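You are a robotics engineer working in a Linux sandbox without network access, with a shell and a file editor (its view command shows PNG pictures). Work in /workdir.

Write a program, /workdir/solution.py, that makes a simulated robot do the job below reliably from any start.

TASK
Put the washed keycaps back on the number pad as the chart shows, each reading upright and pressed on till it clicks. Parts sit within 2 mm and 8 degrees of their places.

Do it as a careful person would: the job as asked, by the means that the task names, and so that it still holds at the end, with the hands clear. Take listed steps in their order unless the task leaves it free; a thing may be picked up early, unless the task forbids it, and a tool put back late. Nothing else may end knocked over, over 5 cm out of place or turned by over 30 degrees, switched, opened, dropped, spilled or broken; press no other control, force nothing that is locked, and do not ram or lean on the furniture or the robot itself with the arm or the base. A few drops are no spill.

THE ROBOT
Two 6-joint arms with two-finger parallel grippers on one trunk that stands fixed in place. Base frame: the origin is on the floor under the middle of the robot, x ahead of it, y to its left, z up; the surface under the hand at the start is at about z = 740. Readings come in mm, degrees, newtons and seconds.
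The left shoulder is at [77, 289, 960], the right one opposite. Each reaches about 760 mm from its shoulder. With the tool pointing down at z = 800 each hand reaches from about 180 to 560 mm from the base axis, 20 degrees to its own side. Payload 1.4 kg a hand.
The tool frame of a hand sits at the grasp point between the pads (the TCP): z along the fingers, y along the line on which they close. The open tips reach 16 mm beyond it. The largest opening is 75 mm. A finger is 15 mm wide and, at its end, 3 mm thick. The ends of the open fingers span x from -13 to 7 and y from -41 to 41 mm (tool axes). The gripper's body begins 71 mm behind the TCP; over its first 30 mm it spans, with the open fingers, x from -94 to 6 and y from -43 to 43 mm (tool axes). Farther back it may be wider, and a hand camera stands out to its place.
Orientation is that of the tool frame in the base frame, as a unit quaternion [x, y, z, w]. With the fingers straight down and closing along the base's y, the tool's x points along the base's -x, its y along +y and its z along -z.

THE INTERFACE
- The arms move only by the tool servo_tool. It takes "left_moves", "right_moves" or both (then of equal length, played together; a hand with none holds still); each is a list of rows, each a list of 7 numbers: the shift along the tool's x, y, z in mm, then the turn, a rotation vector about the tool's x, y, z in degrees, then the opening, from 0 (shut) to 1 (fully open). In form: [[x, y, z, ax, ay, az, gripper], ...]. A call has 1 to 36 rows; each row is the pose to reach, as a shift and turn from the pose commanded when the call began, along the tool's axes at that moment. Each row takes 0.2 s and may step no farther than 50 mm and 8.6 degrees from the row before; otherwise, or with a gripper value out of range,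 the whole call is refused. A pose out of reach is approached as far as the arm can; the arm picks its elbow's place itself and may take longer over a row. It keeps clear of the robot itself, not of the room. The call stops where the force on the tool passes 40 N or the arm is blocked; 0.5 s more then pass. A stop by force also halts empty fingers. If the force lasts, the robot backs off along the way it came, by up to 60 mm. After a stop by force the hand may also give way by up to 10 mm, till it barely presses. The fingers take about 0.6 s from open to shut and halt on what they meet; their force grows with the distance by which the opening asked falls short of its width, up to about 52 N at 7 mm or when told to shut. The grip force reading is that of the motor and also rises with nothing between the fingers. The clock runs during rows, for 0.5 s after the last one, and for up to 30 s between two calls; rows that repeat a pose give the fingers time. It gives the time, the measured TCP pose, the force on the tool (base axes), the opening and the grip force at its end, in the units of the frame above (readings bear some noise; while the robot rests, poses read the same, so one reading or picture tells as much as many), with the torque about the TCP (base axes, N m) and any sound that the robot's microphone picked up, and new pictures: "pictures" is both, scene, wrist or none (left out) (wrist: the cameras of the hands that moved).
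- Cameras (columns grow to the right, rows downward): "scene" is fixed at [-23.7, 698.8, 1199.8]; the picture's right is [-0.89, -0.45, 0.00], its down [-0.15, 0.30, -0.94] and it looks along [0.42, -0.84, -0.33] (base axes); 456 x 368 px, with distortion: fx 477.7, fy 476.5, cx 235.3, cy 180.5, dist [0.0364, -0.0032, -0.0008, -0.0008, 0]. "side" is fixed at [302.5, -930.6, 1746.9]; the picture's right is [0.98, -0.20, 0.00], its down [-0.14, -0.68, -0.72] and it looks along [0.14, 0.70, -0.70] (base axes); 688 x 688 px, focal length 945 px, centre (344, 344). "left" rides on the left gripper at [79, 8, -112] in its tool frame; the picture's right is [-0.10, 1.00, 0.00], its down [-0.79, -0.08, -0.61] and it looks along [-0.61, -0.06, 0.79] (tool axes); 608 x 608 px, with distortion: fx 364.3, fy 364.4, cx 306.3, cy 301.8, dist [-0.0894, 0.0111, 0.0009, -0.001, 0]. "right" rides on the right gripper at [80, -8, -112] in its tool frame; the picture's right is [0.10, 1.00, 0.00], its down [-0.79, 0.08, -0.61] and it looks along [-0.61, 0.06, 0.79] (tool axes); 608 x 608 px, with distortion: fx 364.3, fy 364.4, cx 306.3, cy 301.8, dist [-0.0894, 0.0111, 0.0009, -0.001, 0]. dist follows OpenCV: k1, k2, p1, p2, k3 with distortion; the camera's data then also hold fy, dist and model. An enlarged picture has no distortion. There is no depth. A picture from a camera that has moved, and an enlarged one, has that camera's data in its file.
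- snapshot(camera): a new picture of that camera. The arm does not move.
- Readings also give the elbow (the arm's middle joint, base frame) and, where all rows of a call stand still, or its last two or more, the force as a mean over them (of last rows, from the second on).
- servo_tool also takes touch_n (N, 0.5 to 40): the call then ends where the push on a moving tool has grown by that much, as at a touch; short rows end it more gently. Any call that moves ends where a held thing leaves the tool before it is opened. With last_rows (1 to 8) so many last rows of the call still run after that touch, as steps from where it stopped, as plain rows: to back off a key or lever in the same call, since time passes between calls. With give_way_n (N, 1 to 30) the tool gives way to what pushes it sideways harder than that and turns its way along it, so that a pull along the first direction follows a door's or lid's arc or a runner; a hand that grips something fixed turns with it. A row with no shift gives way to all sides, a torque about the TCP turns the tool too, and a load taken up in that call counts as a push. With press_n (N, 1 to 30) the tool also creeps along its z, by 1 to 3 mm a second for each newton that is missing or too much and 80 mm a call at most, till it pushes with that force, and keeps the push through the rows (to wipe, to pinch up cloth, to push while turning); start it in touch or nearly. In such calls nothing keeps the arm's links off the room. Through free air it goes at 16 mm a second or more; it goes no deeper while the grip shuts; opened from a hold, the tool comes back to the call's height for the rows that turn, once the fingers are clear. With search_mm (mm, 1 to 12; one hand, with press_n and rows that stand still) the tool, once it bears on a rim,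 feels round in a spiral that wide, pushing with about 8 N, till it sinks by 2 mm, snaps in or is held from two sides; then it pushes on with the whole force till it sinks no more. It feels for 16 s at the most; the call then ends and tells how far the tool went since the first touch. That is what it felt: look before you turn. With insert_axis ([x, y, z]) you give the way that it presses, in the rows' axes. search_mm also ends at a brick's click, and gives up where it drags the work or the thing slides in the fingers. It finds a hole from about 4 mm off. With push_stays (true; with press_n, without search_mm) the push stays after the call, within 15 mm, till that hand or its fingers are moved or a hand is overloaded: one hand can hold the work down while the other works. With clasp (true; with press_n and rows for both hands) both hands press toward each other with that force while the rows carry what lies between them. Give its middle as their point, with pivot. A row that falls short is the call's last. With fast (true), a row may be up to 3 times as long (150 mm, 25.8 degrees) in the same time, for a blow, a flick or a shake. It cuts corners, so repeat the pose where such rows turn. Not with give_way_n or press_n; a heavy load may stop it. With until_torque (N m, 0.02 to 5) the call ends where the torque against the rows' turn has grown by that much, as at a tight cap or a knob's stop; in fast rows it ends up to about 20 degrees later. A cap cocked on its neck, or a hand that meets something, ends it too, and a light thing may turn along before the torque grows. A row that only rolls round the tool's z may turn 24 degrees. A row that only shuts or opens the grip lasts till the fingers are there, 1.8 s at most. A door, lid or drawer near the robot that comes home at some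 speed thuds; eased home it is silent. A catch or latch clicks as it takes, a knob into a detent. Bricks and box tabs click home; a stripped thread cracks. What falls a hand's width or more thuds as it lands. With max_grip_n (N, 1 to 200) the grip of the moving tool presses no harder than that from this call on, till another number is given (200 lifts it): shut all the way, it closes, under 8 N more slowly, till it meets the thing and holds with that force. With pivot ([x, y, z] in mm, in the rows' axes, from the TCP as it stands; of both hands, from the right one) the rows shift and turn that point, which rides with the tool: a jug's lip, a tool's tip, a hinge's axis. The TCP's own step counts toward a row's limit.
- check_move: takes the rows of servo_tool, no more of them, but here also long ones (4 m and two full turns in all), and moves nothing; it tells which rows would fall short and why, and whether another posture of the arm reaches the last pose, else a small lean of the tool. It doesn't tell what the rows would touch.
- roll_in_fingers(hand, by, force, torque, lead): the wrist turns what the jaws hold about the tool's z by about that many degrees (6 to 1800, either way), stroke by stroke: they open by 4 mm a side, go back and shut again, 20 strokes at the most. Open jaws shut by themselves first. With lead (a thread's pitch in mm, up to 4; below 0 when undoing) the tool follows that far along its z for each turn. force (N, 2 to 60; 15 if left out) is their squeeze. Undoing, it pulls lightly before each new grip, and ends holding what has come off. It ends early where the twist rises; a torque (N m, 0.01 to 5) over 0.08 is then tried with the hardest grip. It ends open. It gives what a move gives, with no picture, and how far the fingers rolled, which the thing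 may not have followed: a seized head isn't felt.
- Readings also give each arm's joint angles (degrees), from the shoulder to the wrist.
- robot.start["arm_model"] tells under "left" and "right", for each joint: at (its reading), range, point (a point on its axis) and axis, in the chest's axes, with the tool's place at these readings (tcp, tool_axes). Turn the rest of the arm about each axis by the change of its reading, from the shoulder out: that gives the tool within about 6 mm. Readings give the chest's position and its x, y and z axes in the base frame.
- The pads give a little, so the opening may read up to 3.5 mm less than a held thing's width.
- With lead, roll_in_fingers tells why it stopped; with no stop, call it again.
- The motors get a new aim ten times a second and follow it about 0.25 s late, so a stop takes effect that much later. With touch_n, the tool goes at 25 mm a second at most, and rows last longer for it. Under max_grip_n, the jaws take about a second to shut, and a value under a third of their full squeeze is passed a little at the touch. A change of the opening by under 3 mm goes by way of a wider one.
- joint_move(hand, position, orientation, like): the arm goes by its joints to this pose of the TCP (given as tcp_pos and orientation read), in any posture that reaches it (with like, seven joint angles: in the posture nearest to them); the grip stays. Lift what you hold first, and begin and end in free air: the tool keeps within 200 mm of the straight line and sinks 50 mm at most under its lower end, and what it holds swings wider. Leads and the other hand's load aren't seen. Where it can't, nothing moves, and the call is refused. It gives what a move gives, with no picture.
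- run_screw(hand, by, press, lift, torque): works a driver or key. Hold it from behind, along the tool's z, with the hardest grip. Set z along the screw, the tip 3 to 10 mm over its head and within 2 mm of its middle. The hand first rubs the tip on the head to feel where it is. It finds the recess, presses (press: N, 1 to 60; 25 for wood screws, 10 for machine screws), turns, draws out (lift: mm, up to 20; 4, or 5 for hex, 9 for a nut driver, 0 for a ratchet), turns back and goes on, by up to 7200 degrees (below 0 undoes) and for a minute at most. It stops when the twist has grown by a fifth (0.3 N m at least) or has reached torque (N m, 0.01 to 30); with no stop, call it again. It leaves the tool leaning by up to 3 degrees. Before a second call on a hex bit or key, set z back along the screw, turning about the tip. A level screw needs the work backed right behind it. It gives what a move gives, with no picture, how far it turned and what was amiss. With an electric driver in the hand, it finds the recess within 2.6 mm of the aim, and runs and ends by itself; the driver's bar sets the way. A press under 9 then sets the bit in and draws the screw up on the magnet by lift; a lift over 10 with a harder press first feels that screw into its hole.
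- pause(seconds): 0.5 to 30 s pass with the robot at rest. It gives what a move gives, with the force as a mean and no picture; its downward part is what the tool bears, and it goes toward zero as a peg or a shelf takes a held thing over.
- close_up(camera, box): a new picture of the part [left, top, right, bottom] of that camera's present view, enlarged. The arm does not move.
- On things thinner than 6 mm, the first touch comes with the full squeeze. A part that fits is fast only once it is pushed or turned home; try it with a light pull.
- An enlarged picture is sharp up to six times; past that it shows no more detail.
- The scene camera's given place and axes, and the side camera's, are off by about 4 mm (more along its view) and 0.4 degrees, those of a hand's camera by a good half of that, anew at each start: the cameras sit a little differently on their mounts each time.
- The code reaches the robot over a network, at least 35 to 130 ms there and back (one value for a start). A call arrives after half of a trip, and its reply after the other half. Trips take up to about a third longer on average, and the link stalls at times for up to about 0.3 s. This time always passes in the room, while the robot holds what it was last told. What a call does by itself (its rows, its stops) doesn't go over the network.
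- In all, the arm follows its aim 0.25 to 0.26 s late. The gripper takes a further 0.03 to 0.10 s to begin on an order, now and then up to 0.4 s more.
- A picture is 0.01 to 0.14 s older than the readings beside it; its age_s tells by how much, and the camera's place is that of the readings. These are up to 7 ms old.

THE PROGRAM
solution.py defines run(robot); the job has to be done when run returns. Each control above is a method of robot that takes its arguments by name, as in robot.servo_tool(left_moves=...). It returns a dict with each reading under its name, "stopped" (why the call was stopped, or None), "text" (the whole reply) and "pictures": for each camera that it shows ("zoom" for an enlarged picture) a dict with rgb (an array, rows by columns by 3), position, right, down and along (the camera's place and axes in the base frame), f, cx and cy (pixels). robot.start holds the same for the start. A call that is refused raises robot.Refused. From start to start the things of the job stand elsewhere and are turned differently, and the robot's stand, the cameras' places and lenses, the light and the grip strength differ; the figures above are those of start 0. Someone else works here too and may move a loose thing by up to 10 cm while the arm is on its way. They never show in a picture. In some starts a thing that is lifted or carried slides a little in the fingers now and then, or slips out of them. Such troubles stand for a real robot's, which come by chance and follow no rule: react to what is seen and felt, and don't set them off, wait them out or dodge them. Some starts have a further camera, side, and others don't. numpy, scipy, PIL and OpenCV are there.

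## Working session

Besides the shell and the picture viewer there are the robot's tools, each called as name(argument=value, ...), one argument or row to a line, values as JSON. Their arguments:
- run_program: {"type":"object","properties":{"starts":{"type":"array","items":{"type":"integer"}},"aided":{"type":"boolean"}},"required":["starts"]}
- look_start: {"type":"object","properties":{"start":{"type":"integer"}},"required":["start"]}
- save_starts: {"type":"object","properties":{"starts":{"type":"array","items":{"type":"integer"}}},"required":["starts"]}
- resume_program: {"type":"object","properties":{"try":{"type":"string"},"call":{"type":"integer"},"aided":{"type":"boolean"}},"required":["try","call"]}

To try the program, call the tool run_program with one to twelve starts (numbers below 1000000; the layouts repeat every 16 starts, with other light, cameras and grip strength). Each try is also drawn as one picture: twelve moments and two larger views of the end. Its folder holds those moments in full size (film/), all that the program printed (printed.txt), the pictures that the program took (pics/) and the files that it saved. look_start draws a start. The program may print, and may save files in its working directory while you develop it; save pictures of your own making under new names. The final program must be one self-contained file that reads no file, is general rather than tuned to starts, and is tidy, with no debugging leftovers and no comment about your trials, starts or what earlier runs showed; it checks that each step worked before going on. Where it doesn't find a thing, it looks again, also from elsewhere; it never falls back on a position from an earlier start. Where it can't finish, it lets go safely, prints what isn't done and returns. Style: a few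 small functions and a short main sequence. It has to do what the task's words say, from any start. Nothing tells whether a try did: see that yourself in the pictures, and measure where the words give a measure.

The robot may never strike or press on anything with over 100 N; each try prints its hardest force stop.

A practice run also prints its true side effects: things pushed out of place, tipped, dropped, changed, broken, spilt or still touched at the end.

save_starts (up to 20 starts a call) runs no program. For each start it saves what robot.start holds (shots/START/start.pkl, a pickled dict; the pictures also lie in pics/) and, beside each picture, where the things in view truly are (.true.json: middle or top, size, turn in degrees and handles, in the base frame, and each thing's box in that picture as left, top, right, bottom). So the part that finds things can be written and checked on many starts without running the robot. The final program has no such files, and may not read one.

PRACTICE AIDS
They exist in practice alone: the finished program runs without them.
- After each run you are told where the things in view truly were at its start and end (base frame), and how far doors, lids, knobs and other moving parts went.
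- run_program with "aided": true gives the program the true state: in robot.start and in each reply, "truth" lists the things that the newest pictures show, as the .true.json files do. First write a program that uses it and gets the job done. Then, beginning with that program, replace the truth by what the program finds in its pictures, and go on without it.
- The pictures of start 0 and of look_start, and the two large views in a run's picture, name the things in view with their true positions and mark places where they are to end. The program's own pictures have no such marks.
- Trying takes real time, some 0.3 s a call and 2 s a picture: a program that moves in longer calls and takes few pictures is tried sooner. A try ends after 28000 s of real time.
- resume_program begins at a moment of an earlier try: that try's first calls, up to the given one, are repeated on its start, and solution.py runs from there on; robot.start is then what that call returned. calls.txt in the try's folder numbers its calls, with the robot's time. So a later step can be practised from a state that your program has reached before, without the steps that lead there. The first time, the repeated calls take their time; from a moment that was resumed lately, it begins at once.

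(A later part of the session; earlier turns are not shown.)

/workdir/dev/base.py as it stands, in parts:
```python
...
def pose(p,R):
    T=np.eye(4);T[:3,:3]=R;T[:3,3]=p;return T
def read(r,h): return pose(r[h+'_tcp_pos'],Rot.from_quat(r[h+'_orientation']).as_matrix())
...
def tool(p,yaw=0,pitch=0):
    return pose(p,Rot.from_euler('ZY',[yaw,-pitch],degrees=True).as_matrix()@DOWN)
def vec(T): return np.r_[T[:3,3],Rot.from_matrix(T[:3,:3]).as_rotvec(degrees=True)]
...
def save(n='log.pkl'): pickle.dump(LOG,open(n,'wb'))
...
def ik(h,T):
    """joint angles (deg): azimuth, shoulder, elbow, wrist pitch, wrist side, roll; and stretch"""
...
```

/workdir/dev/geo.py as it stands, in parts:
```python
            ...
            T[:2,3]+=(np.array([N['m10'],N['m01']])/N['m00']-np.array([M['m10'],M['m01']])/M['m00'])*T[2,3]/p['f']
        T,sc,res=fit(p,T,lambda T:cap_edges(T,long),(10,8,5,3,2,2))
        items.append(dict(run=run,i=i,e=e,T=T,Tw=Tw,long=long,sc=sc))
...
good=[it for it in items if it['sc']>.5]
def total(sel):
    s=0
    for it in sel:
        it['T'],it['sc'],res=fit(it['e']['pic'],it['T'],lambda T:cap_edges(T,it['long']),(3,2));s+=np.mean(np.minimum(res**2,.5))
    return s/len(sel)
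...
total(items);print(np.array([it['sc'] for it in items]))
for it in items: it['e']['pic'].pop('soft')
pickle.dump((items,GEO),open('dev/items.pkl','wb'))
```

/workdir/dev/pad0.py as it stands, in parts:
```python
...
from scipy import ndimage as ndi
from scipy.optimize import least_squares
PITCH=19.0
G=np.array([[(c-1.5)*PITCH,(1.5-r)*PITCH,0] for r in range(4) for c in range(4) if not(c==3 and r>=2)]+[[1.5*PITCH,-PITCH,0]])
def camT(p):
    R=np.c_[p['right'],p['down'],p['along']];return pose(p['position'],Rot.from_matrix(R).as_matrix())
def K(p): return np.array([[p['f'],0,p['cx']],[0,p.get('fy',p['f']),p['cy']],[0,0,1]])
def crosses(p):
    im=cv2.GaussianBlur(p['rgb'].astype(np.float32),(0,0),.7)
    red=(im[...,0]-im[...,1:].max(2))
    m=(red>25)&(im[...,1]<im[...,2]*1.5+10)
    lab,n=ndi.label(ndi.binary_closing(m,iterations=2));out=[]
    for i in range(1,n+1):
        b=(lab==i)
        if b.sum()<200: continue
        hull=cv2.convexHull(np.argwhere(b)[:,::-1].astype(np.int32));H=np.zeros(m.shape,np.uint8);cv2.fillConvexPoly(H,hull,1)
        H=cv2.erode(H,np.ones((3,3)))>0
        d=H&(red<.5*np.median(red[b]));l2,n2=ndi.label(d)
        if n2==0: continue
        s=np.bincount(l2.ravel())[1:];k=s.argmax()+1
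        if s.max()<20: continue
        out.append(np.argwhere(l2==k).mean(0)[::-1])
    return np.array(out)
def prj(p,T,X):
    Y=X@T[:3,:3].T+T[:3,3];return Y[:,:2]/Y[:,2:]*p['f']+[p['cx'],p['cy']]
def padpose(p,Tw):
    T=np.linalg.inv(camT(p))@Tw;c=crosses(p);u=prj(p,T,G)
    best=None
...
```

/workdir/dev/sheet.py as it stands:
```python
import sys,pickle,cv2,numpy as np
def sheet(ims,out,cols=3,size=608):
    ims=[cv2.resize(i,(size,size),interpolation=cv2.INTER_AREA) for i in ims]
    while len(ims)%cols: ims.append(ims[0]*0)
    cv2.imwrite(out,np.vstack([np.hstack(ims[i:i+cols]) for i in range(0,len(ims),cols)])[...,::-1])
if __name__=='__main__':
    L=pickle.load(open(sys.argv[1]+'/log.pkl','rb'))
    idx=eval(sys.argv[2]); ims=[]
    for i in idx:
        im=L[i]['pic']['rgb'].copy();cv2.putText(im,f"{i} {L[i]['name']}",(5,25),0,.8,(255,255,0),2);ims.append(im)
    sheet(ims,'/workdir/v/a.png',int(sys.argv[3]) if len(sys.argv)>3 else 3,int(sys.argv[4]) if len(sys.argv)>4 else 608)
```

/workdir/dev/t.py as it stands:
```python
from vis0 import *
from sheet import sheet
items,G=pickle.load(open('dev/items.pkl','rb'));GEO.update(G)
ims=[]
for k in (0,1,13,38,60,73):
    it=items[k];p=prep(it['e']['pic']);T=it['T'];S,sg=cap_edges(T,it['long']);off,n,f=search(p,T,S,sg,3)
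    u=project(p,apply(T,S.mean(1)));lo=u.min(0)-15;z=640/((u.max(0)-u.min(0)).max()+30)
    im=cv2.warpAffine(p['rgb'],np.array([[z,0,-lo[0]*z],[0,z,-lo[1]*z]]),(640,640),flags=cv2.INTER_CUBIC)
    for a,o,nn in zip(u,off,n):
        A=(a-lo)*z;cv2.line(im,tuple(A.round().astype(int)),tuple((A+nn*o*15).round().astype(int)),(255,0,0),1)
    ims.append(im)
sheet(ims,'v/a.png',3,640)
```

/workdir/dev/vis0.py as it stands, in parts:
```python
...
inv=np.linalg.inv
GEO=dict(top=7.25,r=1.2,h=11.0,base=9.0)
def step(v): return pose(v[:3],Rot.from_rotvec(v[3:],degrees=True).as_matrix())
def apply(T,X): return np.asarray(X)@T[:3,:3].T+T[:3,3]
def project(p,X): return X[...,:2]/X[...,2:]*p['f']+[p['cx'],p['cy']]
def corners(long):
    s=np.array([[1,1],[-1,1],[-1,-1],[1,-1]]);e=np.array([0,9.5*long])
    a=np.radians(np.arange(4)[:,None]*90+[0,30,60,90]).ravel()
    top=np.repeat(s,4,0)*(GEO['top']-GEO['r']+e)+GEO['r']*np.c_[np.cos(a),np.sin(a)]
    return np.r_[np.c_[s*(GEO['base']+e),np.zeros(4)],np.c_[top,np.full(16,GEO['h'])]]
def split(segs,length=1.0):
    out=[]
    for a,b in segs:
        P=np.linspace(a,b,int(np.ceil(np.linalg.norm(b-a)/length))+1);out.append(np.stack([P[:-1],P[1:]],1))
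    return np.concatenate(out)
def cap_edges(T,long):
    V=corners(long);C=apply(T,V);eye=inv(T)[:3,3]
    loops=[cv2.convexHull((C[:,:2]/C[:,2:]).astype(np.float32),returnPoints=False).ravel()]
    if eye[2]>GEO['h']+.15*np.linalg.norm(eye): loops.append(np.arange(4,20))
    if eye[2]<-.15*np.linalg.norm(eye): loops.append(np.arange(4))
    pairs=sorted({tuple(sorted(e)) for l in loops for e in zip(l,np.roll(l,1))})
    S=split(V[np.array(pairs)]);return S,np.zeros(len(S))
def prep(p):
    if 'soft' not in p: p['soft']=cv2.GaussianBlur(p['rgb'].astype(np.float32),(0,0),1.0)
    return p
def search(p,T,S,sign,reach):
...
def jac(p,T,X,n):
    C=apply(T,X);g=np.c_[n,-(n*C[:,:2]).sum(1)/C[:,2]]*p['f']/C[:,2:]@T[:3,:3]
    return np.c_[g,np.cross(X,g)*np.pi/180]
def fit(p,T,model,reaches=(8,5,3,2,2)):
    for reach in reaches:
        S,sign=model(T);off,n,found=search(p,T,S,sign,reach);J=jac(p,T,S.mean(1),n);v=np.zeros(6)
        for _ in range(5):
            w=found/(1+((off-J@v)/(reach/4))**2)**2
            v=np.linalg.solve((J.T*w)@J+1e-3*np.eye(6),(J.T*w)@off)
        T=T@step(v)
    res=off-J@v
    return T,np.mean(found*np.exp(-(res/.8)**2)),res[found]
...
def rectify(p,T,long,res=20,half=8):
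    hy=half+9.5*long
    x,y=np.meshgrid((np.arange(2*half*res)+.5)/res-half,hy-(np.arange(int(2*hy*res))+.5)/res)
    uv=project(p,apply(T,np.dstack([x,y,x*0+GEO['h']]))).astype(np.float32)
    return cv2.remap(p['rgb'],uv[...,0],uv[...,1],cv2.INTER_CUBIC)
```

View /workdir/v/a.png

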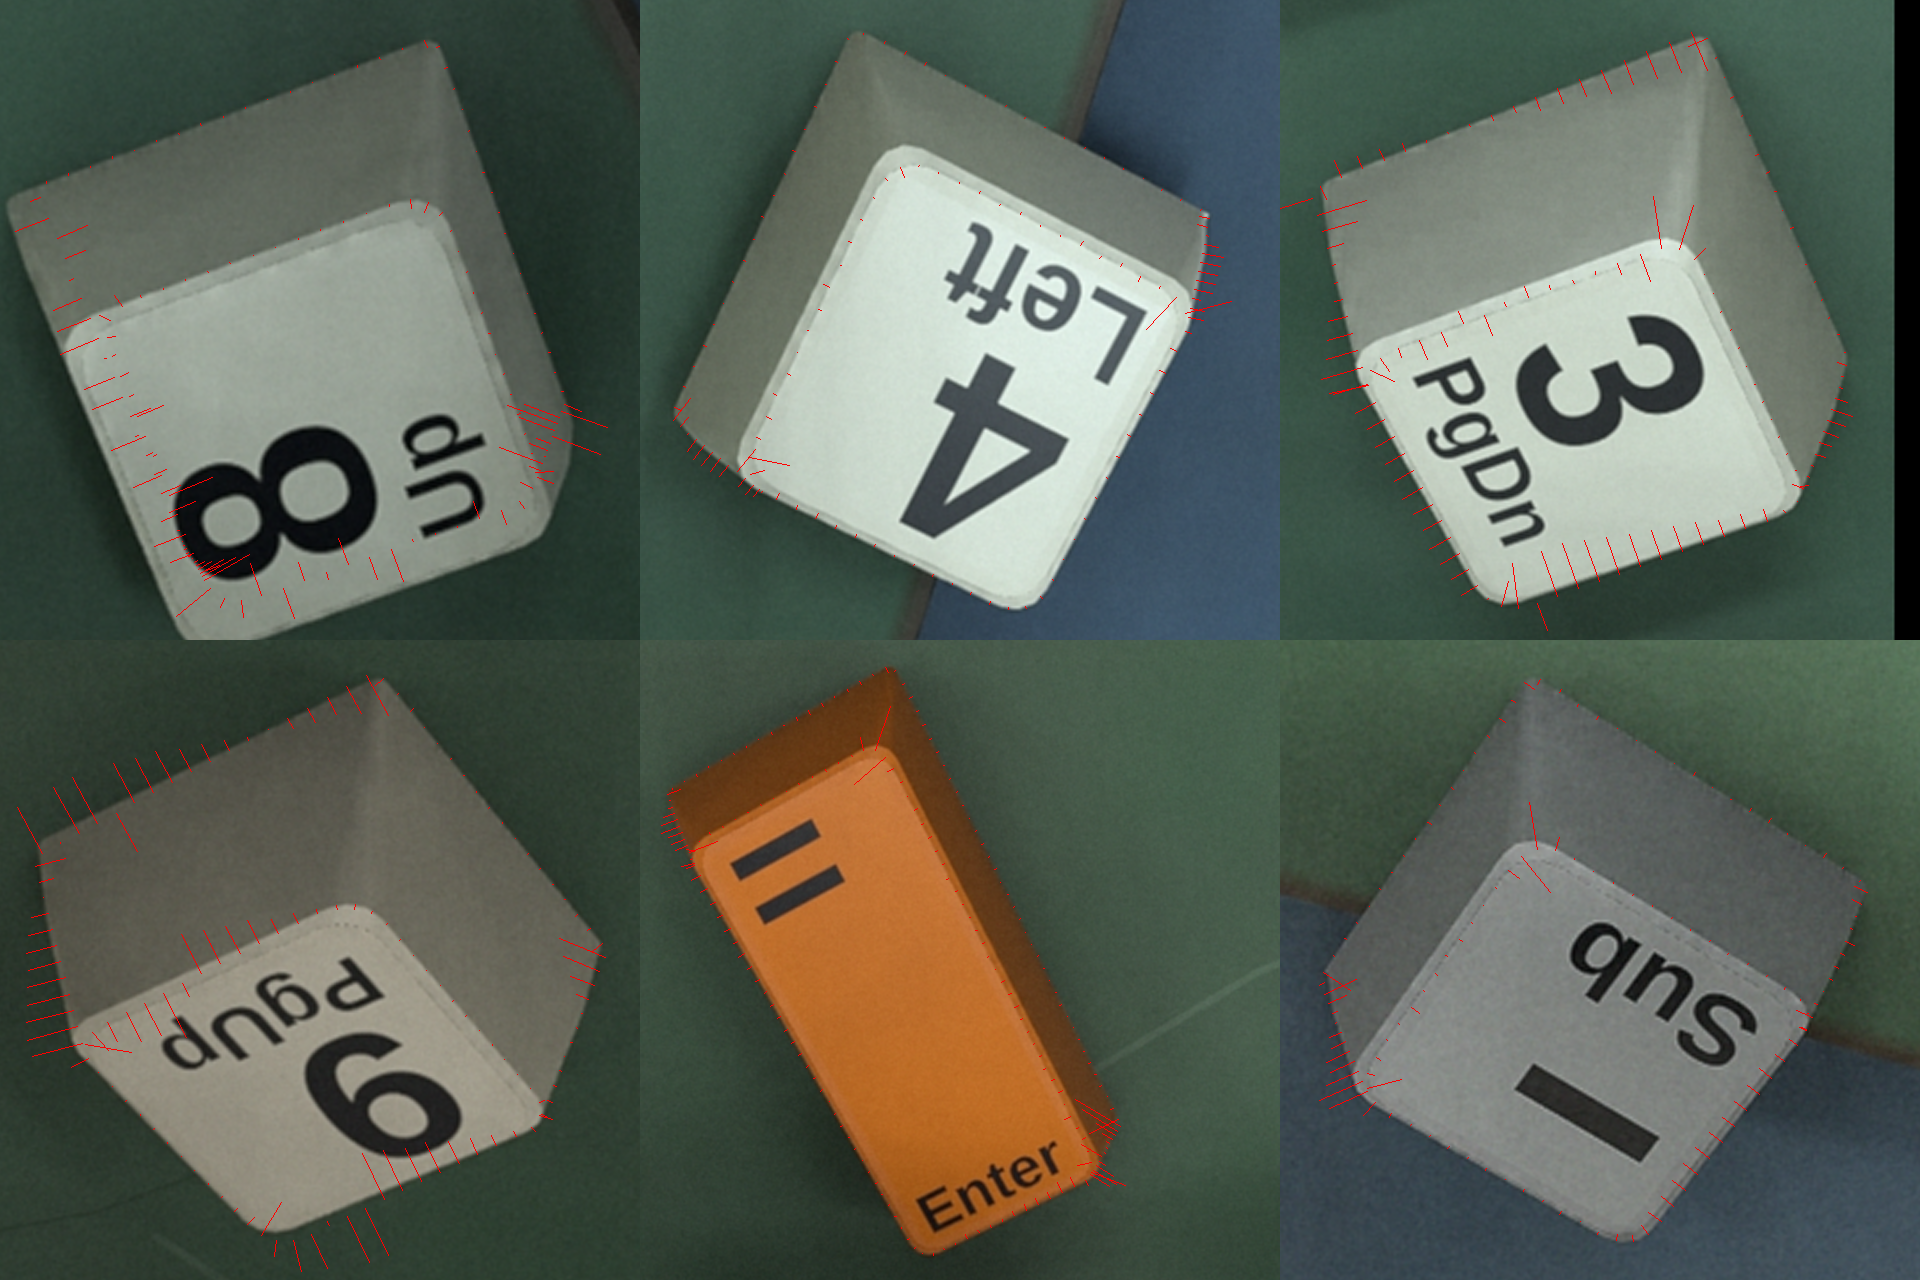

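```bash
cd /workdir; python3 - <<'EOF'
s=open('dev/vis0.py').read()
a=s.index('def corners');b=s.index('def split')
s=s[:a]+'''def ring(half,r,z,long):
    s=np.array([[1,1],[-1,1],[-1,-1],[1,-1]]);e=np.array([0,9.5*long])
    a=np.radians(np.arange(4)[:,None]*90+[0,30,60,90]).ravel()
    return np.c_[np.repeat(s,4,0)*(half-r+e)+r*np.c_[np.cos(a),np.sin(a)],np.full(16,z)]
def corners(long):
    G=GEO
    return np.r_[ring(9,G['r0'],0,long),ring(G['hm'],G['rm'],G['zm'],long),ring(G['h1'],G['r1'],G['h']-G['dz'],long),ring(G['h2'],1.2,G['h'],long)]
'''+s[b:]
s=s.replace("GEO=dict(top=7.25,r=1.2,h=11.0,base=9.0)","GEO=dict(r0=.1,hm=8.3,rm=.7,zm=5,h1=7.4,r1=1.5,dz=.4,h2=7.0,h=11.)")
s=s.replace('''    if eye[2]>GEO['h']+.15*np.linalg.norm(eye): loops.append(np.arange(4,20))
    if eye[2]<-.15*np.linalg.norm(eye): loops.append(np.arange(4))
    pairs=sorted({tuple(sorted(e)) for l in loops for e in zip(l,np.roll(l,1))})
''','''    pairs=[e for l in loops for e in zip(l,np.roll(l,1))]
    i=np.arange(16);j=(i+1)%16;N=np.cross(V[32+j]-V[32+i],V[32+i]-V[i]);N/=np.linalg.norm(N,axis=1,keepdims=True)
    vis=(N*(eye-V[i])).sum(1)>.12*np.linalg.norm(eye)
    o=32 if eye[2]>0 else 0
    if abs(eye[2]-5)>.15*np.linalg.norm(eye): pairs+=list(zip(o+i[vis],o+j[vis]))
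    pairs=[e for e in pairs if np.linalg.norm(V[e[0]]-V[e[1]])>.5]
''')
s=s.replace("for _ in range(5):\n            w=found/(1+((off-J@v)/(reach/4))**2)**2","for scale in (1,.7,.5,.4,.3):\n            w=found/(1+((off-J@v)/(reach*scale))**2)**2")
open('dev/vis0.py','w').write(s)
s=open('dev/geo.py').read()
s=s.replace("(10,8,5,3,2,2)","(16,12,8,5,3,2,2)")
a=s.index('def total');b=s.index('for it in items: it[')
s=s[:a]+'''from scipy.optimize import least_squares
def measure(it):
    p=it['e']['pic'];it['T'],it['sc'],res=fit(p,it['T'],lambda T:cap_edges(T,it['long']),(6,3,2))
    T=it['T'];S,sg=cap_edges(T,it['long']);off,n,f=search(p,T,S,sg,3);u=project(p,apply(T,S)).mean(1)+off[:,None]*n
    it['obs']=u[f],n[f],jac(p,T,S.mean(1),n)[f],1/(1+(off[f]/.8)**2)
keys=list(GEO)
x0=np.array([GEO[k] for k in keys])
def resid(x):
    GEO.update(zip(keys,x));out=[]
    for it in good:
        u,n,J,w=it['obs'];S,_=cap_edges(it['T'],it['long']);uv=project(it['e']['pic'],apply(it['T'],S))
        a=uv[:,0];t=uv[:,1]-a;k=np.clip(((u[:,None]-a)*t).sum(2)/(t*t).sum(1),-.3,1.3);d=u[:,None]-a-k[...,None]*t
        j=(d*d).sum(2).argmin(1);r=(d[np.arange(len(u)),j]*n).sum(1)*w;Jw=J*w[:,None]
        out.append(np.clip(r-Jw@np.linalg.lstsq(Jw,r,rcond=None)[0],-2,2))
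    return np.concatenate(out)
x=x0.copy()
for rep in range(6):
    GEO.update(zip(keys,x))
    for it in items: measure(it)
    good=[it for it in items if it['sc']>.6]
    r=resid(x);J=np.array([np.clip((resid(x+.02*e)-r)/.02,-15,15) for e in np.eye(len(x))]).T
    x=x-np.linalg.solve(J.T@J+20*np.eye(len(x)),J.T@r);x[0]=max(x[0],.01);print(np.sqrt(np.mean(r**2)),dict(zip(keys,x.round(3).tolist())))
GEO.update(zip(keys,x))
for it in items: measure(it)
print(np.array([it['sc'] for it in items]))
'''+s[b:]
open('dev/geo.py','w').write(s)
EOF
time python3 dev/geo.py; python3 dev/t.py
```

```text
[0.58 0.75 0.54 0.61 0.78 0.58 0.64 0.64 0.69 0.64 0.74 0.73 0.59 0.58 0.55 0.64 0.76 0.8  0.71 0.74 0.73 0.7  0.72 0.68 0.7  0.67 0.76 0.72 0.74 0.72 0.71 0.72 0.7  0.65 0.71 0.69 0.67 0.75 0.6
 0.6  0.68 0.79 0.72 0.73 0.69 0.72 0.74 0.7  0.72 0.73 0.7  0.7  0.63 0.74 0.55 0.69 0.7  0.76 0.68 0.78 0.67 0.76 0.7  0.71 0.55 0.6  0.69 0.74 0.7  0.65 0.7  0.75 0.74 0.68 0.73 0.73 0.72 0.71
 0.79 0.7  0.74 0.83 0.73 0.65 0.77 0.8  0.77 0.75 0.64 0.74]
0.24178070690633655 {'r0': 0.147, 'hm': 8.321, 'rm': 0.717, 'zm': 4.993, 'h1': 7.449, 'r1': 1.495, 'dz': 0.414, 'h2': 7.049, 'h': 10.969}
0.23713032333027695 {'r0': 0.201, 'hm': 8.345, 'rm': 0.752, 'zm': 4.978, 'h1': 7.494, 'r1': 1.487, 'dz': 0.44, 'h2': 7.056, 'h': 10.94}
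0.2188499722946987 {'r0': 0.342, 'hm': 8.356, 'rm': 0.754, 'zm': 4.973, 'h1': 7.529, 'r1': 1.492, 'dz': 0.459, 'h2': 7.065, 'h': 10.917}
0.19003227650406124 {'r0': 0.422, 'hm': 8.393, 'rm': 0.71, 'zm': 4.829, 'h1': 7.567, 'r1': 1.503, 'dz': 0.457, 'h2': 7.11, 'h': 10.912}
0.15370746318161216 {'r0': 0.485, 'hm': 8.409, 'rm': 0.692, 'zm': 4.796, 'h1': 7.585, 'r1': 1.511, 'dz': 0.456, 'h2': 7.126, 'h': 10.93}
0.13519123099609212 {'r0': 0.494, 'hm': 8.433, 'rm': 0.681, 'zm': 4.735, 'h1': 7.6, 'r1': 1.522, 'dz': 0.441, 'h2': 7.158, 'h': 10.94}
[0.57 0.97 0.94 0.97 0.94 0.96 0.96 0.95 0.78 0.94 0.96 0.98 0.97 0.96 0.98 0.97 0.95 0.97 0.96 0.97 0.88 0.97 0.98 0.97 0.97 0.98 0.92 0.98 0.98 0.88 0.98 0.98 0.96 0.91 0.97 0.96 0.96 0.96 0.98
 0.94 0.97 0.97 0.97 0.94 0.97 0.98 0.93 0.96 0.96 0.96 0.97 0.97 0.97 0.96 0.97 0.97 0.98 0.96 0.95 0.96 0.93 0.95 0.96 0.96 0.53 0.96 0.98 0.97 0.98 0.98 0.97 0.88 0.94 0.95 0.94 0.97 0.96 0.98
 0.96 0.98 0.97 0.97 0.96 0.95 0.98 0.97 0.89 0.97 0.92 0.95]
numpy/_core/fromnumeric.py:3860: RuntimeWarning: Mean of empty slice.
  return _methods._mean(a, axis=axis, dtype=dtype,
numpy/_core/_methods.py:144: RuntimeWarning: invalid value encountered in divide
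  ret = ret.dtype.type(ret / rcount)

real	0m18.929s
user	0m18.308s
sys	0m0.800s
```

```bash
cd /workdir; python3 - <<'EOF'
s=open('dev/vis0.py').read()
s=s.replace("ring(G['hm'],G['rm'],G['zm'],long),","").replace("32+","16+").replace("o=32","o=16")
s=s.replace("GEO=dict(r0=.1,hm=8.3,rm=.7,zm=5,h1=7.4,r1=1.5,dz=.4,h2=7.0,h=11.)","GEO=dict(r0=.5,h1=7.6,r1=1.5,dz=.45,h2=7.15,h=11.)")
open('dev/vis0.py','w').write(s)
EOF
sed -i 's/range(6):/range(10):/' dev/geo.py; python3 dev/geo.py 2>/dev/null | tail -8
```

```text
0.16143961050408528 {'r0': 0.012, 'h1': 7.624, 'r1': 1.508, 'dz': 0.571, 'h2': 7.061, 'h': 11.074}
0.16100514668987648 {'r0': 0.01, 'h1': 7.624, 'r1': 1.509, 'dz': 0.585, 'h2': 7.04, 'h': 11.089}
0.1611277594455421 {'r0': 0.01, 'h1': 7.624, 'r1': 1.51, 'dz': 0.6, 'h2': 7.014, 'h': 11.105}
0.16118441633209785 {'r0': 0.01, 'h1': 7.625, 'r1': 1.51, 'dz': 0.614, 'h2': 6.988, 'h': 11.121}
0.16104690735362875 {'r0': 0.01, 'h1': 7.624, 'r1': 1.508, 'dz': 0.632, 'h2': 6.962, 'h': 11.138}
[0.51 0.9  0.87 0.92 0.9  0.9  0.89 0.9  0.92 0.92 0.93 0.9  0.91 0.91 0.9  0.93 0.92 0.9  0.9  0.92 0.84 0.89 0.91 0.92 0.92 0.9  0.89 0.91 0.91 0.87 0.92 0.92 0.87 0.87 0.9  0.89 0.91 0.91 0.92
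 0.88 0.9  0.91 0.91 0.94 0.91 0.91 0.92 0.88 0.91 0.87 0.91 0.92 0.9  0.92 0.92 0.88 0.92 0.91 0.94 0.95 0.93 0.92 0.89 0.91 0.87 0.9  0.9  0.91 0.92 0.93 0.92 0.88 0.89 0.9  0.9  0.93 0.91 0.93
 0.93 0.94 0.93 0.95 0.91 0.91 0.91 0.92 0.88 0.9  0.85 0.91]
```

```bash
cd /workdir; python3 - <<'EOF'
s=open('dev/vis0.py').read()
s=s.replace("ring(G['h2'],1.2,G['h'],long)]","ring(G['h2'],1.2,11,long),ring(G['hm'],G['rm'],G['zm'],long)]").replace("G['h']-G['dz']","G['z1']").replace("GEO['h']","11")
s=s.replace("GEO=dict(r0=.5,h1=7.6,r1=1.5,dz=.45,h2=7.15,h=11.)","GEO=dict(r0=.5,h1=7.62,r1=1.5,z1=10.5,h2=7.15,hm=8.55,rm=.6,zm=4)")
open('dev/vis0.py','w').write(s)
EOF
sed -i 's/range(10):/range(20):/; s/+20\*np.eye/+3*np.eye/' dev/geo.py; python3 dev/geo.py 2>/dev/null | tail -8
cat > dev/tmpl.py <<'EOF'
from vis0 import *
items,G=pickle.load(open('dev/items.pkl','rb'));GEO.update(G)
names='seven eight nine minus four five six plus one two three zero percent point enter'.split()
out={}
for n in names:
    L=[]
    for it in items:
        if it['e']['name']==n+' keycap' and it['sc']>.85:
            g=rectify(it['e']['pic'],it['T'],it['long'],20,7)[...,0].astype(np.float32)
            bg=cv2.GaussianBlur(cv2.morphologyEx(cv2.GaussianBlur(g,(0,0),2),cv2.MORPH_CLOSE,np.ones((81,81))),(0,0),8)
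            k=1-g/bg;k/=np.percentile(k,97 if n!='enter' else 98.5);L.append(k)
    out[n]=np.mean(L,0)
    print(n,len(L),np.round([np.array(cv2.phaseCorrelate(cv2.GaussianBlur(out[n],(0,0),3),cv2.GaussianBlur(k,(0,0),3))[0])/20 for k in L],2).std(0))
pickle.dump(out,open('dev/tmpl.pkl','wb'))
t=[out[n] for n in names]
grid=np.vstack([np.hstack(t[0:4]),np.hstack(t[4:8]),np.hstack([np.vstack([np.hstack(t[8:11]),np.hstack(t[11:14])]),t[14]])])
np.save('dev/grid.npy',grid)
cv2.imwrite('v/a.png',np.clip(230-grid*200,0,255))
EOF
python3 dev/tmpl.py
```

```text
0.10968995249826034 {'r0': 0.445, 'h1': 7.636, 'r1': 1.539, 'z1': 10.581, 'h2': 7.22, 'hm': 8.606, 'rm': 0.748, 'zm': 4.02}
0.10968840566175855 {'r0': 0.446, 'h1': 7.636, 'r1': 1.539, 'z1': 10.581, 'h2': 7.22, 'hm': 8.609, 'rm': 0.754, 'zm': 4.007}
0.10977617868738429 {'r0': 0.444, 'h1': 7.636, 'r1': 1.539, 'z1': 10.583, 'h2': 7.22, 'hm': 8.608, 'rm': 0.755, 'zm': 4.021}
0.10990929568151692 {'r0': 0.443, 'h1': 7.636, 'r1': 1.539, 'z1': 10.583, 'h2': 7.221, 'hm': 8.608, 'rm': 0.756, 'zm': 4.021}
0.10985989281973316 {'r0': 0.445, 'h1': 7.636, 'r1': 1.539, 'z1': 10.581, 'h2': 7.22, 'hm': 8.61, 'rm': 0.754, 'zm': 4.002}
[0.51 0.97 0.93 0.97 0.97 0.97 0.96 0.95 0.96 0.95 0.98 0.97 0.97 0.97 0.98 0.97 0.97 0.97 0.97 0.98 0.93 0.97 0.98 0.98 0.98 0.98 0.95 0.98 0.97 0.92 0.98 0.98 0.96 0.92 0.97 0.96 0.97 0.97 0.98
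 0.94 0.97 0.97 0.98 0.95 0.97 0.98 0.93 0.96 0.96 0.97 0.98 0.97 0.97 0.97 0.98 0.97 0.98 0.96 0.96 0.98 0.96 0.94 0.97 0.97 0.92 0.97 0.97 0.98 0.98 0.98 0.97 0.87 0.95 0.95 0.94 0.98 0.97 0.97
 0.98 0.98 0.98 0.98 0.97 0.96 0.97 0.97 0.91 0.97 0.94 0.94]
seven 9 [0.01 0.01]
eight 6 [0.01 0.01]
nine 5 [0.01 0.01]
minus 5 [0.01 0.01]
four 5 [0.01 0.01]
five 8 [0.01 0.01]
six 7 [0.01 0.01]
plus 3 [0.01 0.01]
one 8 [0.01 0.01]
two 8 [0.01 0.01]
three 6 [0.02 0.01]
zero 3 [0.02 0.01]
percent 7 [0.01 0.01]
point 6 [0.01 0.01]
enter 3 [0. 0.]Traceback (most recent call last):
  File "/workdir/dev/tmpl.py", line 16, in <module>
    grid=np.vstack([np.hstack(t[0:4]),np.hstack(t[4:8]),np.hstack([np.vstack([np.hstack(t[8:11]),np.hstack(t[11:14])]),t[14]])])
                                                        ~~~~~~~~~^^^^^^^^^^^^^^^^^^^^^^^^^^^^^^^^^^^^^^^^^^^^^^^^^^^^^^^^^^^^^
    return _nx.concatenate(arrs, 1, dtype=dtype, casting=casting)
           ~~~~~~~~~~~~~~~^^^^^^^^^^^^^^^^^^^^^^^^^^^^^^^^^^^^^^^
ValueError: all the input array dimensions except for the concatenation axis must match exactly, but along dimension 0, the array at index 0 has size 560 and the array at index 1 has size 660
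```

View /workdir/v/a.png

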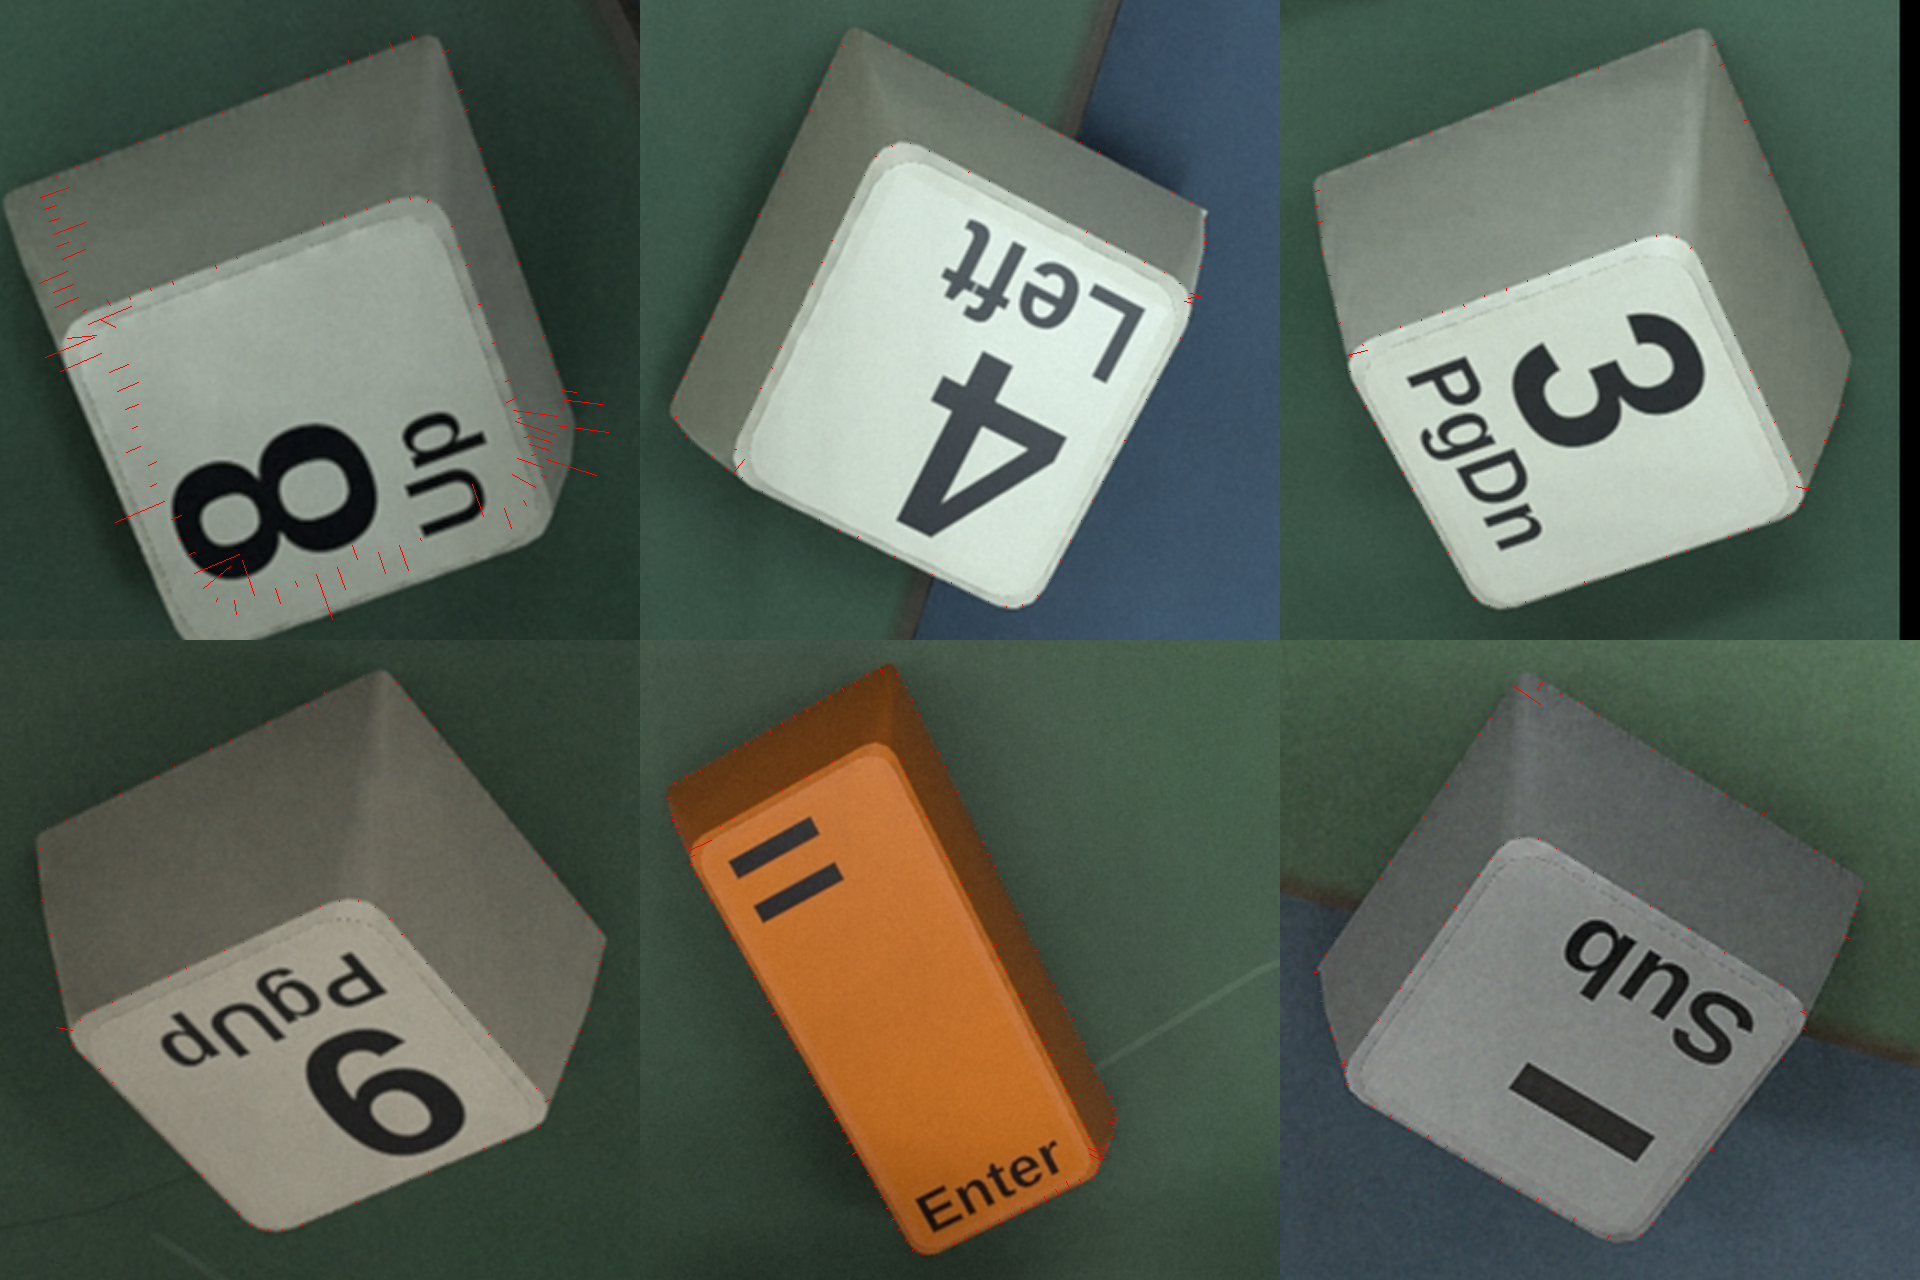

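```bash
cd /workdir; cat > dev/kin.py <<'EOF'
from vis0 import *
from scipy.optimize import least_squares
items,G=pickle.load(open('dev/items.pkl','rb'));GEO.update(G)
def tr(x=0,y=0,z=0): return pose([x,y,z],np.eye(3))
def rot(ax,a): return pose([0,0,0],Rot.from_euler(ax,a,degrees=True).as_matrix())
def fk(h,q):
    T=tr(60,300 if h=='left' else -300,960)@rot('z',q[0])@tr(20)@rot('y',q[1])@tr(z=264)@rot('y',q[2]-13.75)@tr(z=252.2)@rot('y',q[3]+13.75)@tr(z=74)@rot('x',-q[4])@tr(z=166.4)@rot('z',q[5])@tr(44)
    return T
T=tool([400,0,800],30,20);print(fk('right',ik('right',T)[0])-T)
for run in ('007_start14','007_start7','005_start6'):
  for h in ('right','left'):
    I=[it for it in items if it['run']==run and it['e']['hand']==h and it['sc']>.85]
    if len(I)<8: continue
    Xs=[inv(read(it['e']['r'],h))@camT(it['e']['pic']) for it in I];X=step(np.mean([vec(x) for x in Xs],0));print(run,h,len(I),vec(X),np.std([vec(x) for x in Xs],0))
    for use in (0,1,2):
        def f(x):
            out=[]
            for it in I:
                q=ik(h,camT(it['e']['pic'])@inv(X))[0];s=np.sin(np.radians([q[1],q[1]+q[2]-13.75,q[1]+q[2]+q[3]]))
                dq=x[:6].copy()
                if use>=1: dq[1:4]+=x[12:15]*np.array([s@[1,.6,.15],s@[0,.6,.15],s[2]*.3])
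                if use>=2: dq+=x[15:21]*np.radians(q-[0,40,70,50,0,0])
                W=fk(h,q+dq)@X@step(x[6:12])@it['T']
                out+=[*(W[:3,3]-it['Tw'][:3,3]),*Rot.from_matrix(W[:3,:3]@it['Tw'][:3,:3].T).as_rotvec(degrees=True)*3]
            return np.r_[out,x[:6]/3,x[6:9]/2,x[9:12]/.3,x[12:]/1]
        r=least_squares(f,np.zeros(21));e=r.fun[:6*len(I)].reshape(-1,6)/[1,1,1,3,3,3]
        print(use,'rms',np.sqrt((e**2).mean(0)),r.x)
EOF
python3 dev/kin.py
```

```text
[[ 0.  0. -0. -0.]
 [ 0. -0.  0. -0.]
 [ 0.  0.  0.  0.]
 [ 0.  0.  0.  0.]]
007_start14 right 19 [  80.28   -7.07 -111.47  -30.57  -27.65   81.08] [0.87 0.82 0.66 0.08 0.1  0.12]
0 rms [2.97 3.66 2.42 0.39 0.72 0.28] [-0.72  1.55 -3.01  3.55  0.17 -2.66 -1.18  0.13 -1.17  0.05  0.33  0.29  0.    0.    0.    0.    0.    0.    0.    0.    0.  ]
1 rms [2.76 3.57 2.41 0.37 0.7  0.28] [-0.72  1.68 -1.91  4.11  0.17 -2.66 -1.01 -0.74 -1.13 -0.06  0.3   0.26  0.21 -3.39  1.61  0.    0.    0.    0.    0.    0.  ]
2 rms [2.42 1.77 2.15 0.35 0.62 0.48] [-0.09  3.8  -4.58  4.26  0.15 -2.65 -1.42 -0.01 -1.62 -0.17  0.29  0.28 -1.45  0.37  2.97 -1.74  2.32  1.11  0.7  -0.32 -0.21]
007_start14 left 12 [  79.51    8.5  -112.25  -28.5   -31.39   91.71] [1.08 0.58 0.26 0.12 0.07 0.09]
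0 rms [0.89 1.91 1.18 0.29 0.27 0.21] [ 0.42  1.28 -1.49  1.88  0.95  1.12 -0.6  -2.3  -0.12  0.28 -0.11 -0.04  0.    0.    0.    0.    0.    0.    0.    0.    0.  ]
1 rms [0.74 1.8  0.98 0.24 0.25 0.21] [ 0.44  2.64 -1.45  1.97  0.93  1.14 -0.68 -1.71 -1.85  0.14 -0.1  -0.02 -0.68 -0.82 -0.2   0.    0.    0.    0.    0.    0.  ]
2 rms [0.63 1.08 0.97 0.22 0.23 0.31] [-0.26  1.62 -2.01  2.06  0.9   1.18 -0.86 -1.19 -1.27  0.08 -0.08  0.    0.18 -0.09  0.08 -1.12 -0.27  0.49  0.52 -0.18  0.01]
007_start7 right 32 [  79.99   -8.01 -111.74  -30.6   -27.66   81.14] [0.4  0.8  0.22 0.08 0.08 0.05]
0 rms [0.81 1.01 0.65 0.23 0.33 0.36] [ 0.1  -0.26  0.39 -1.01  0.46 -2.73  1.29 -1.35 -2.16 -0.18  0.22  0.06  0.    0.    0.    0.    0.    0.    0.    0.    0.  ]
1 rms [0.61 0.87 0.62 0.22 0.2  0.36] [ 0.11 -1.42  0.29 -1.21  0.44 -2.73  1.17 -1.69 -0.65 -0.03  0.25  0.09  0.49  1.11  0.83  0.    0.    0.    0.    0.    0.  ]
2 rms [0.65 0.77 0.6  0.23 0.18 0.34] [ 0.06 -1.16  1.14 -1.44  0.44 -2.73  1.18 -1.26 -1.39  0.03  0.25  0.09  0.32 -0.03  0.38  0.14 -0.25 -0.42 -0.34  0.33 -0.15]
005_start6 right 12 [  79.73   -7.25 -111.7   -30.57  -27.79   81.11] [0.61 0.5  0.33 0.07 0.08 0.03]
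0 rms [1.82 1.17 1.4  0.29 0.41 0.24] [ 0.05 -0.08  0.24 -0.73 -0.16  1.27 -0.65 -2.71 -0.31 -0.38  0.08  0.13  0.    0.    0.    0.    0.    0.    0.    0.    0.  ]
1 rms [1.51 1.05 1.18 0.14 0.3  0.24] [ 0.03 -2.26  0.51 -0.7  -0.12  1.27 -0.06 -4.08  2.89 -0.28  0.01  0.03  1.07  0.53  0.01  0.    0.    0.    0.    0.    0.  ]
2 rms [1.1  0.73 0.99 0.12 0.25 0.23] [-0.18  0.51  1.91 -1.74 -0.17  1.33  0.19 -1.96 -0.06 -0.19 -0.    0.01 -1.16 -0.55  0.01  0.52  1.1  -0.5   0.44  0.05 -0.13]
005_start6 left 8 [  79.17    8.02 -112.32  -28.46  -31.42   91.84] [0.53 0.65 0.23 0.1  0.04 0.04]
0 rms [1.38 2.14 1.16 0.16 0.45 0.15] [-1.33 -0.11  0.79 -1.92  1.95  0.29  0.08 -0.18 -1.73 -0.55  0.13  0.1   0.    0.    0.    0.    0.    0.    0.    0.    0.  ]
1 rms [1.05 1.8  0.93 0.17 0.3  0.15] [-1.37 -2.01  0.86 -1.75  1.93  0.26  0.05 -1.73  1.41 -0.42  0.2   0.15  0.89  0.74 -0.01  0.    0.    0.    0.    0.    0.  ]
2 rms [1.15 1.27 0.73 0.2  0.23 0.12] [-1.15 -0.27  2.46 -2.62  1.96  0.22  0.22 -0.2  -0.91 -0.36  0.2   0.14 -0.57 -0.39 -0.01  0.35  0.06 -1.05 -0.63  0.   -0.18]
```

```bash
cd /workdir; cat > dev/t.py <<'EOF'
from vis0 import *
from sheet import sheet
ims=[]
for run in ('007_start14','007_start7'):
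    L=[e for e in pickle.load(open(f'runs/{run}/log.pkl','rb')) if e['name']=='tips']
    print([(e['hand'],e['r'][e['hand']+'_width']) for e in L])
    ims+=[L[i]['pic']['rgb'] for i in ((0,2,4,5) if '14' in run else (3,7,8,9))]
ims=[(255*(i/255)**.6).astype(np.uint8) for i in ims]
sheet(ims,'v/a.png',4,480)
EOF
python3 dev/t.py
```

```text
[('right', 75.0), ('right', 49.9), ('right', 29.9), ('right', 15.0), ('right', 0.0), ('left', 75.0), ('left', 49.9), ('left', 29.9), ('left', 15.0), ('left', 0.0)]
[('right', 75.0), ('right', 50.0), ('right', 30.0), ('right', 15.0), ('right', 0.0), ('left', 75.0), ('left', 50.0), ('left', 30.0), ('left', 15.0), ('left', 0.0)]
```

View /workdir/v/a.png

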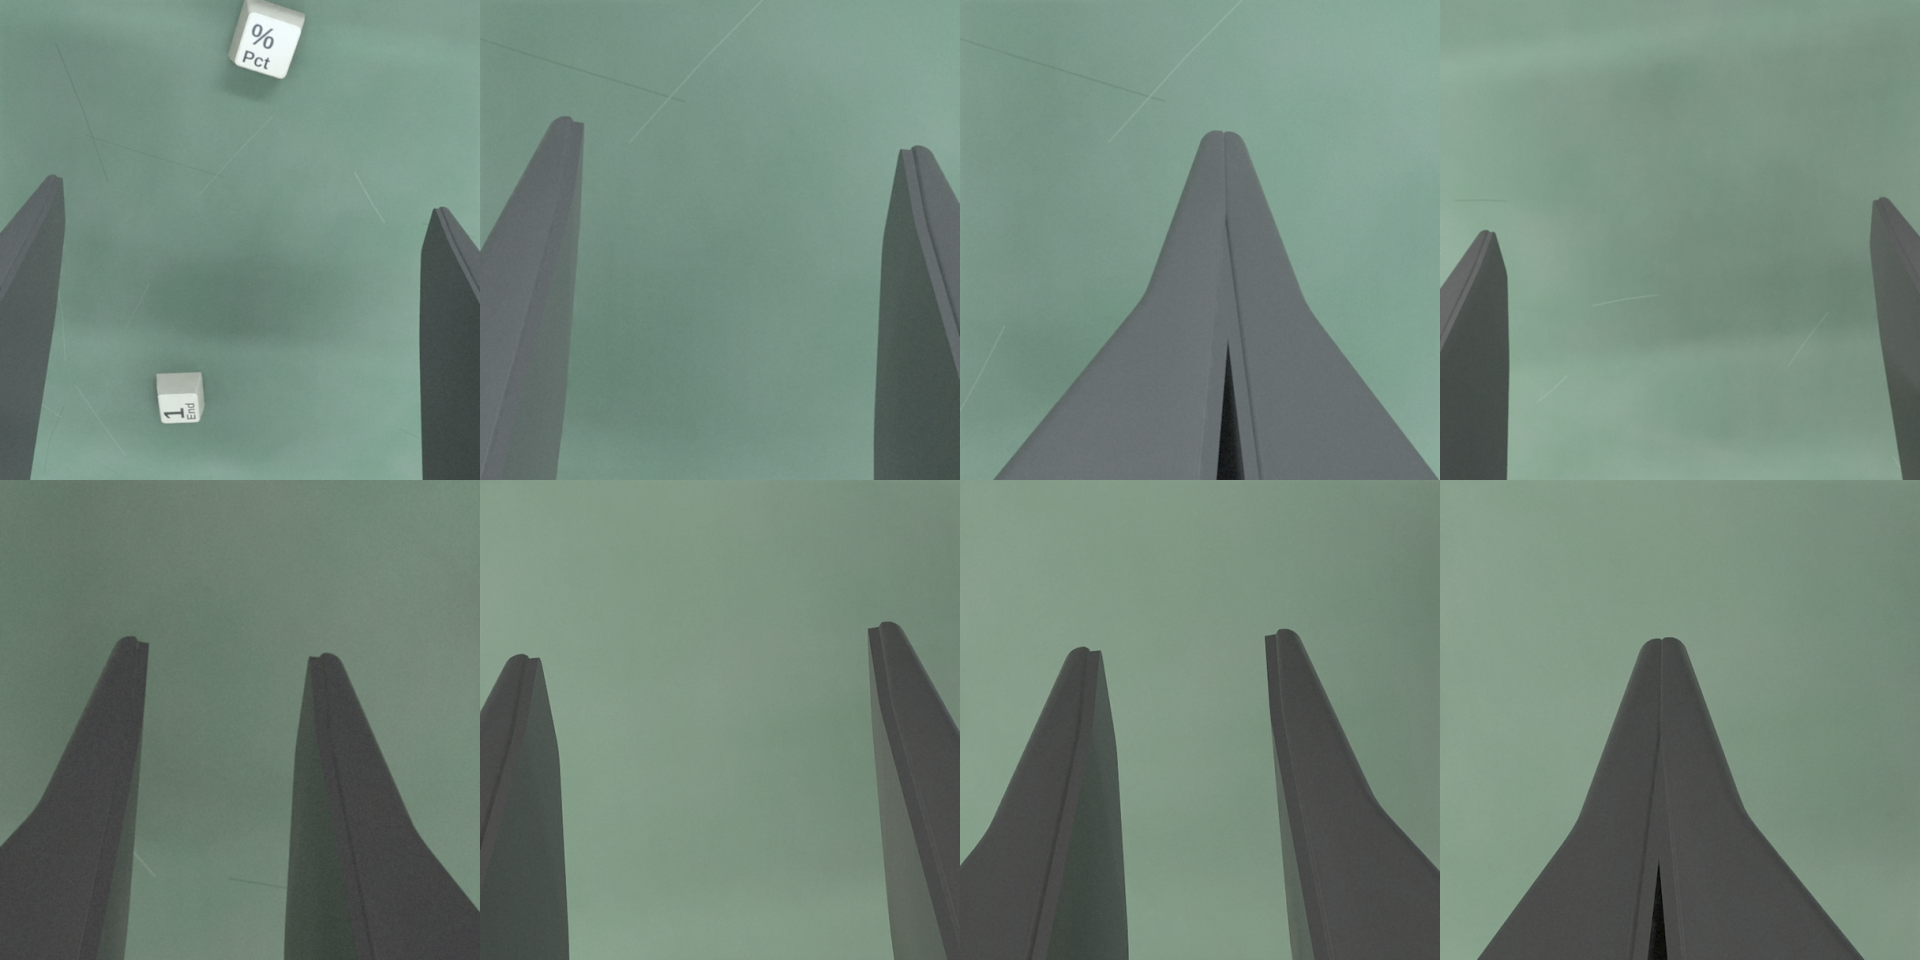

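```bash
cd /workdir; cat > dev/t.py <<'EOF'
from vis0 import *
from pad0 import padpose
from sheet import sheet
from scipy.optimize import least_squares
def tips(p,X):
    # rectify onto tool plane x=0 : axes y,z
    res=10;y,z=np.meshgrid(np.arange(-480,481)/res,np.arange(300,0,-1)/res)
    uv=project(p,apply(inv(X),np.dstack([0*y,y,z]))).astype(np.float32)
    g=cv2.remap(prep(p)['soft'],uv[...,0],uv[...,1],cv2.INTER_LINEAR,borderMode=cv2.BORDER_REPLICATE)
    e=g[...,1]-g[...,0];m=e<.55*np.median(e);out=[]
    for side in (y<0,y>0):
        lab,n=ndi.label(m&side);k=np.bincount(lab[-1])[1:].argmax()+1;b=lab==k
        top=z[b].max();b&=z>top-1.5;out.append([0,y[b].mean(),z[b].mean()])
    return np.array(out)
for run in ('007_start14','007_start7'):
  for h in ('right','left'):
    L=[e for e in pickle.load(open(f'runs/{run}/log.pkl','rb')) if e['name']=='tips' and e['hand']==h][:4]
    X=inv(read(L[-1]['r'],h))@camT(L[-1]['pic']);O=[(e['r'][h+'_width'],tips(e['pic'],X)) for e in L];c=X[:3,3]
    def f(x):
        out=[]
        for w,t in O:
            for s,o in zip((-1,1),t):
                P=x[:3]+s*(w/2+x[3])*np.array([x[4],1,0]);Q=c+(P-c)*c[0]/(c[0]-P[0]);out+=list((Q-o)[1:])
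        return out
    r=least_squares(f,[0,0,16,0,0]);print(run,h,vec(X),r.x,np.abs(r.fun).max())
ims=[]
V=[]
for run,x,idx in (('004_start5',379,[1,3,5,7,9,11]),('006_start0',479,[0,1,2])):
    L=pickle.load(open(f'runs/{run}/log.pkl','rb'))
    for i in idx:
        p=prep(L[i]['pic']);T,n,rms=padpose(p,pose([x,0,771],Rot.from_euler('z',-90,degrees=True).as_matrix()));print(n,rms);V.append((p,T))
pickle.dump(V,open('dev/padviews.pkl','wb'))
def rect(p,T,z,half=60,res=8,c=(0,0)):
    x,y=np.meshgrid(c[0]+np.arange(-half*res,half*res)/res,c[1]-np.arange(-half*res,half*res)/res)
    uv=project(p,apply(T,np.dstack([x,y,x*0+z]))).astype(np.float32);return cv2.remap(p['rgb'],uv[...,0],uv[...,1],cv2.INTER_CUBIC)
ims=[np.mean([rect(*V[k],z) for k in (1,2,4)],0).astype(np.uint8) for z in (-10,-18)]
ims[1][:320,:320]=rect(*V[1],0,4,40,(-9.5,-9.5))
ims=[(255*(i/255)**.6).astype(np.uint8) for i in ims]
sheet(ims,'v/a.png',2,960)
EOF
python3 dev/t.py
```

```text
007_start14 right [  80.66   -7.02 -111.29  -30.45  -27.68   81.  ] [-45.18  15.55 102.71  24.62  -0.05] 21.460166375055753
007_start14 left [  78.45    8.78 -112.66  -28.35  -31.36   91.63] [ 3.11  1.37 13.42  1.68  0.  ] 0.10945343415020403
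007_start7 right [  80.48   -8.3  -111.46  -30.63  -27.59   81.13] [-0.85 -1.98 27.88  2.93  0.01] 2.7676116761798895
007_start7 left [  80.06    8.7  -112.16  -28.52  -31.37   91.8 ] [12.78  0.95  4.21  0.6   0.02] 2.146521350517361
15 0.07936598902370967
15 0.09218275158702707
10 0.08313553994830136
15 0.14740223126487206
15 0.10131284737124904
15 0.15365959333333043
10 0.14648694316516425
10 0.10755581909681486
10 0.14509961988120967
```

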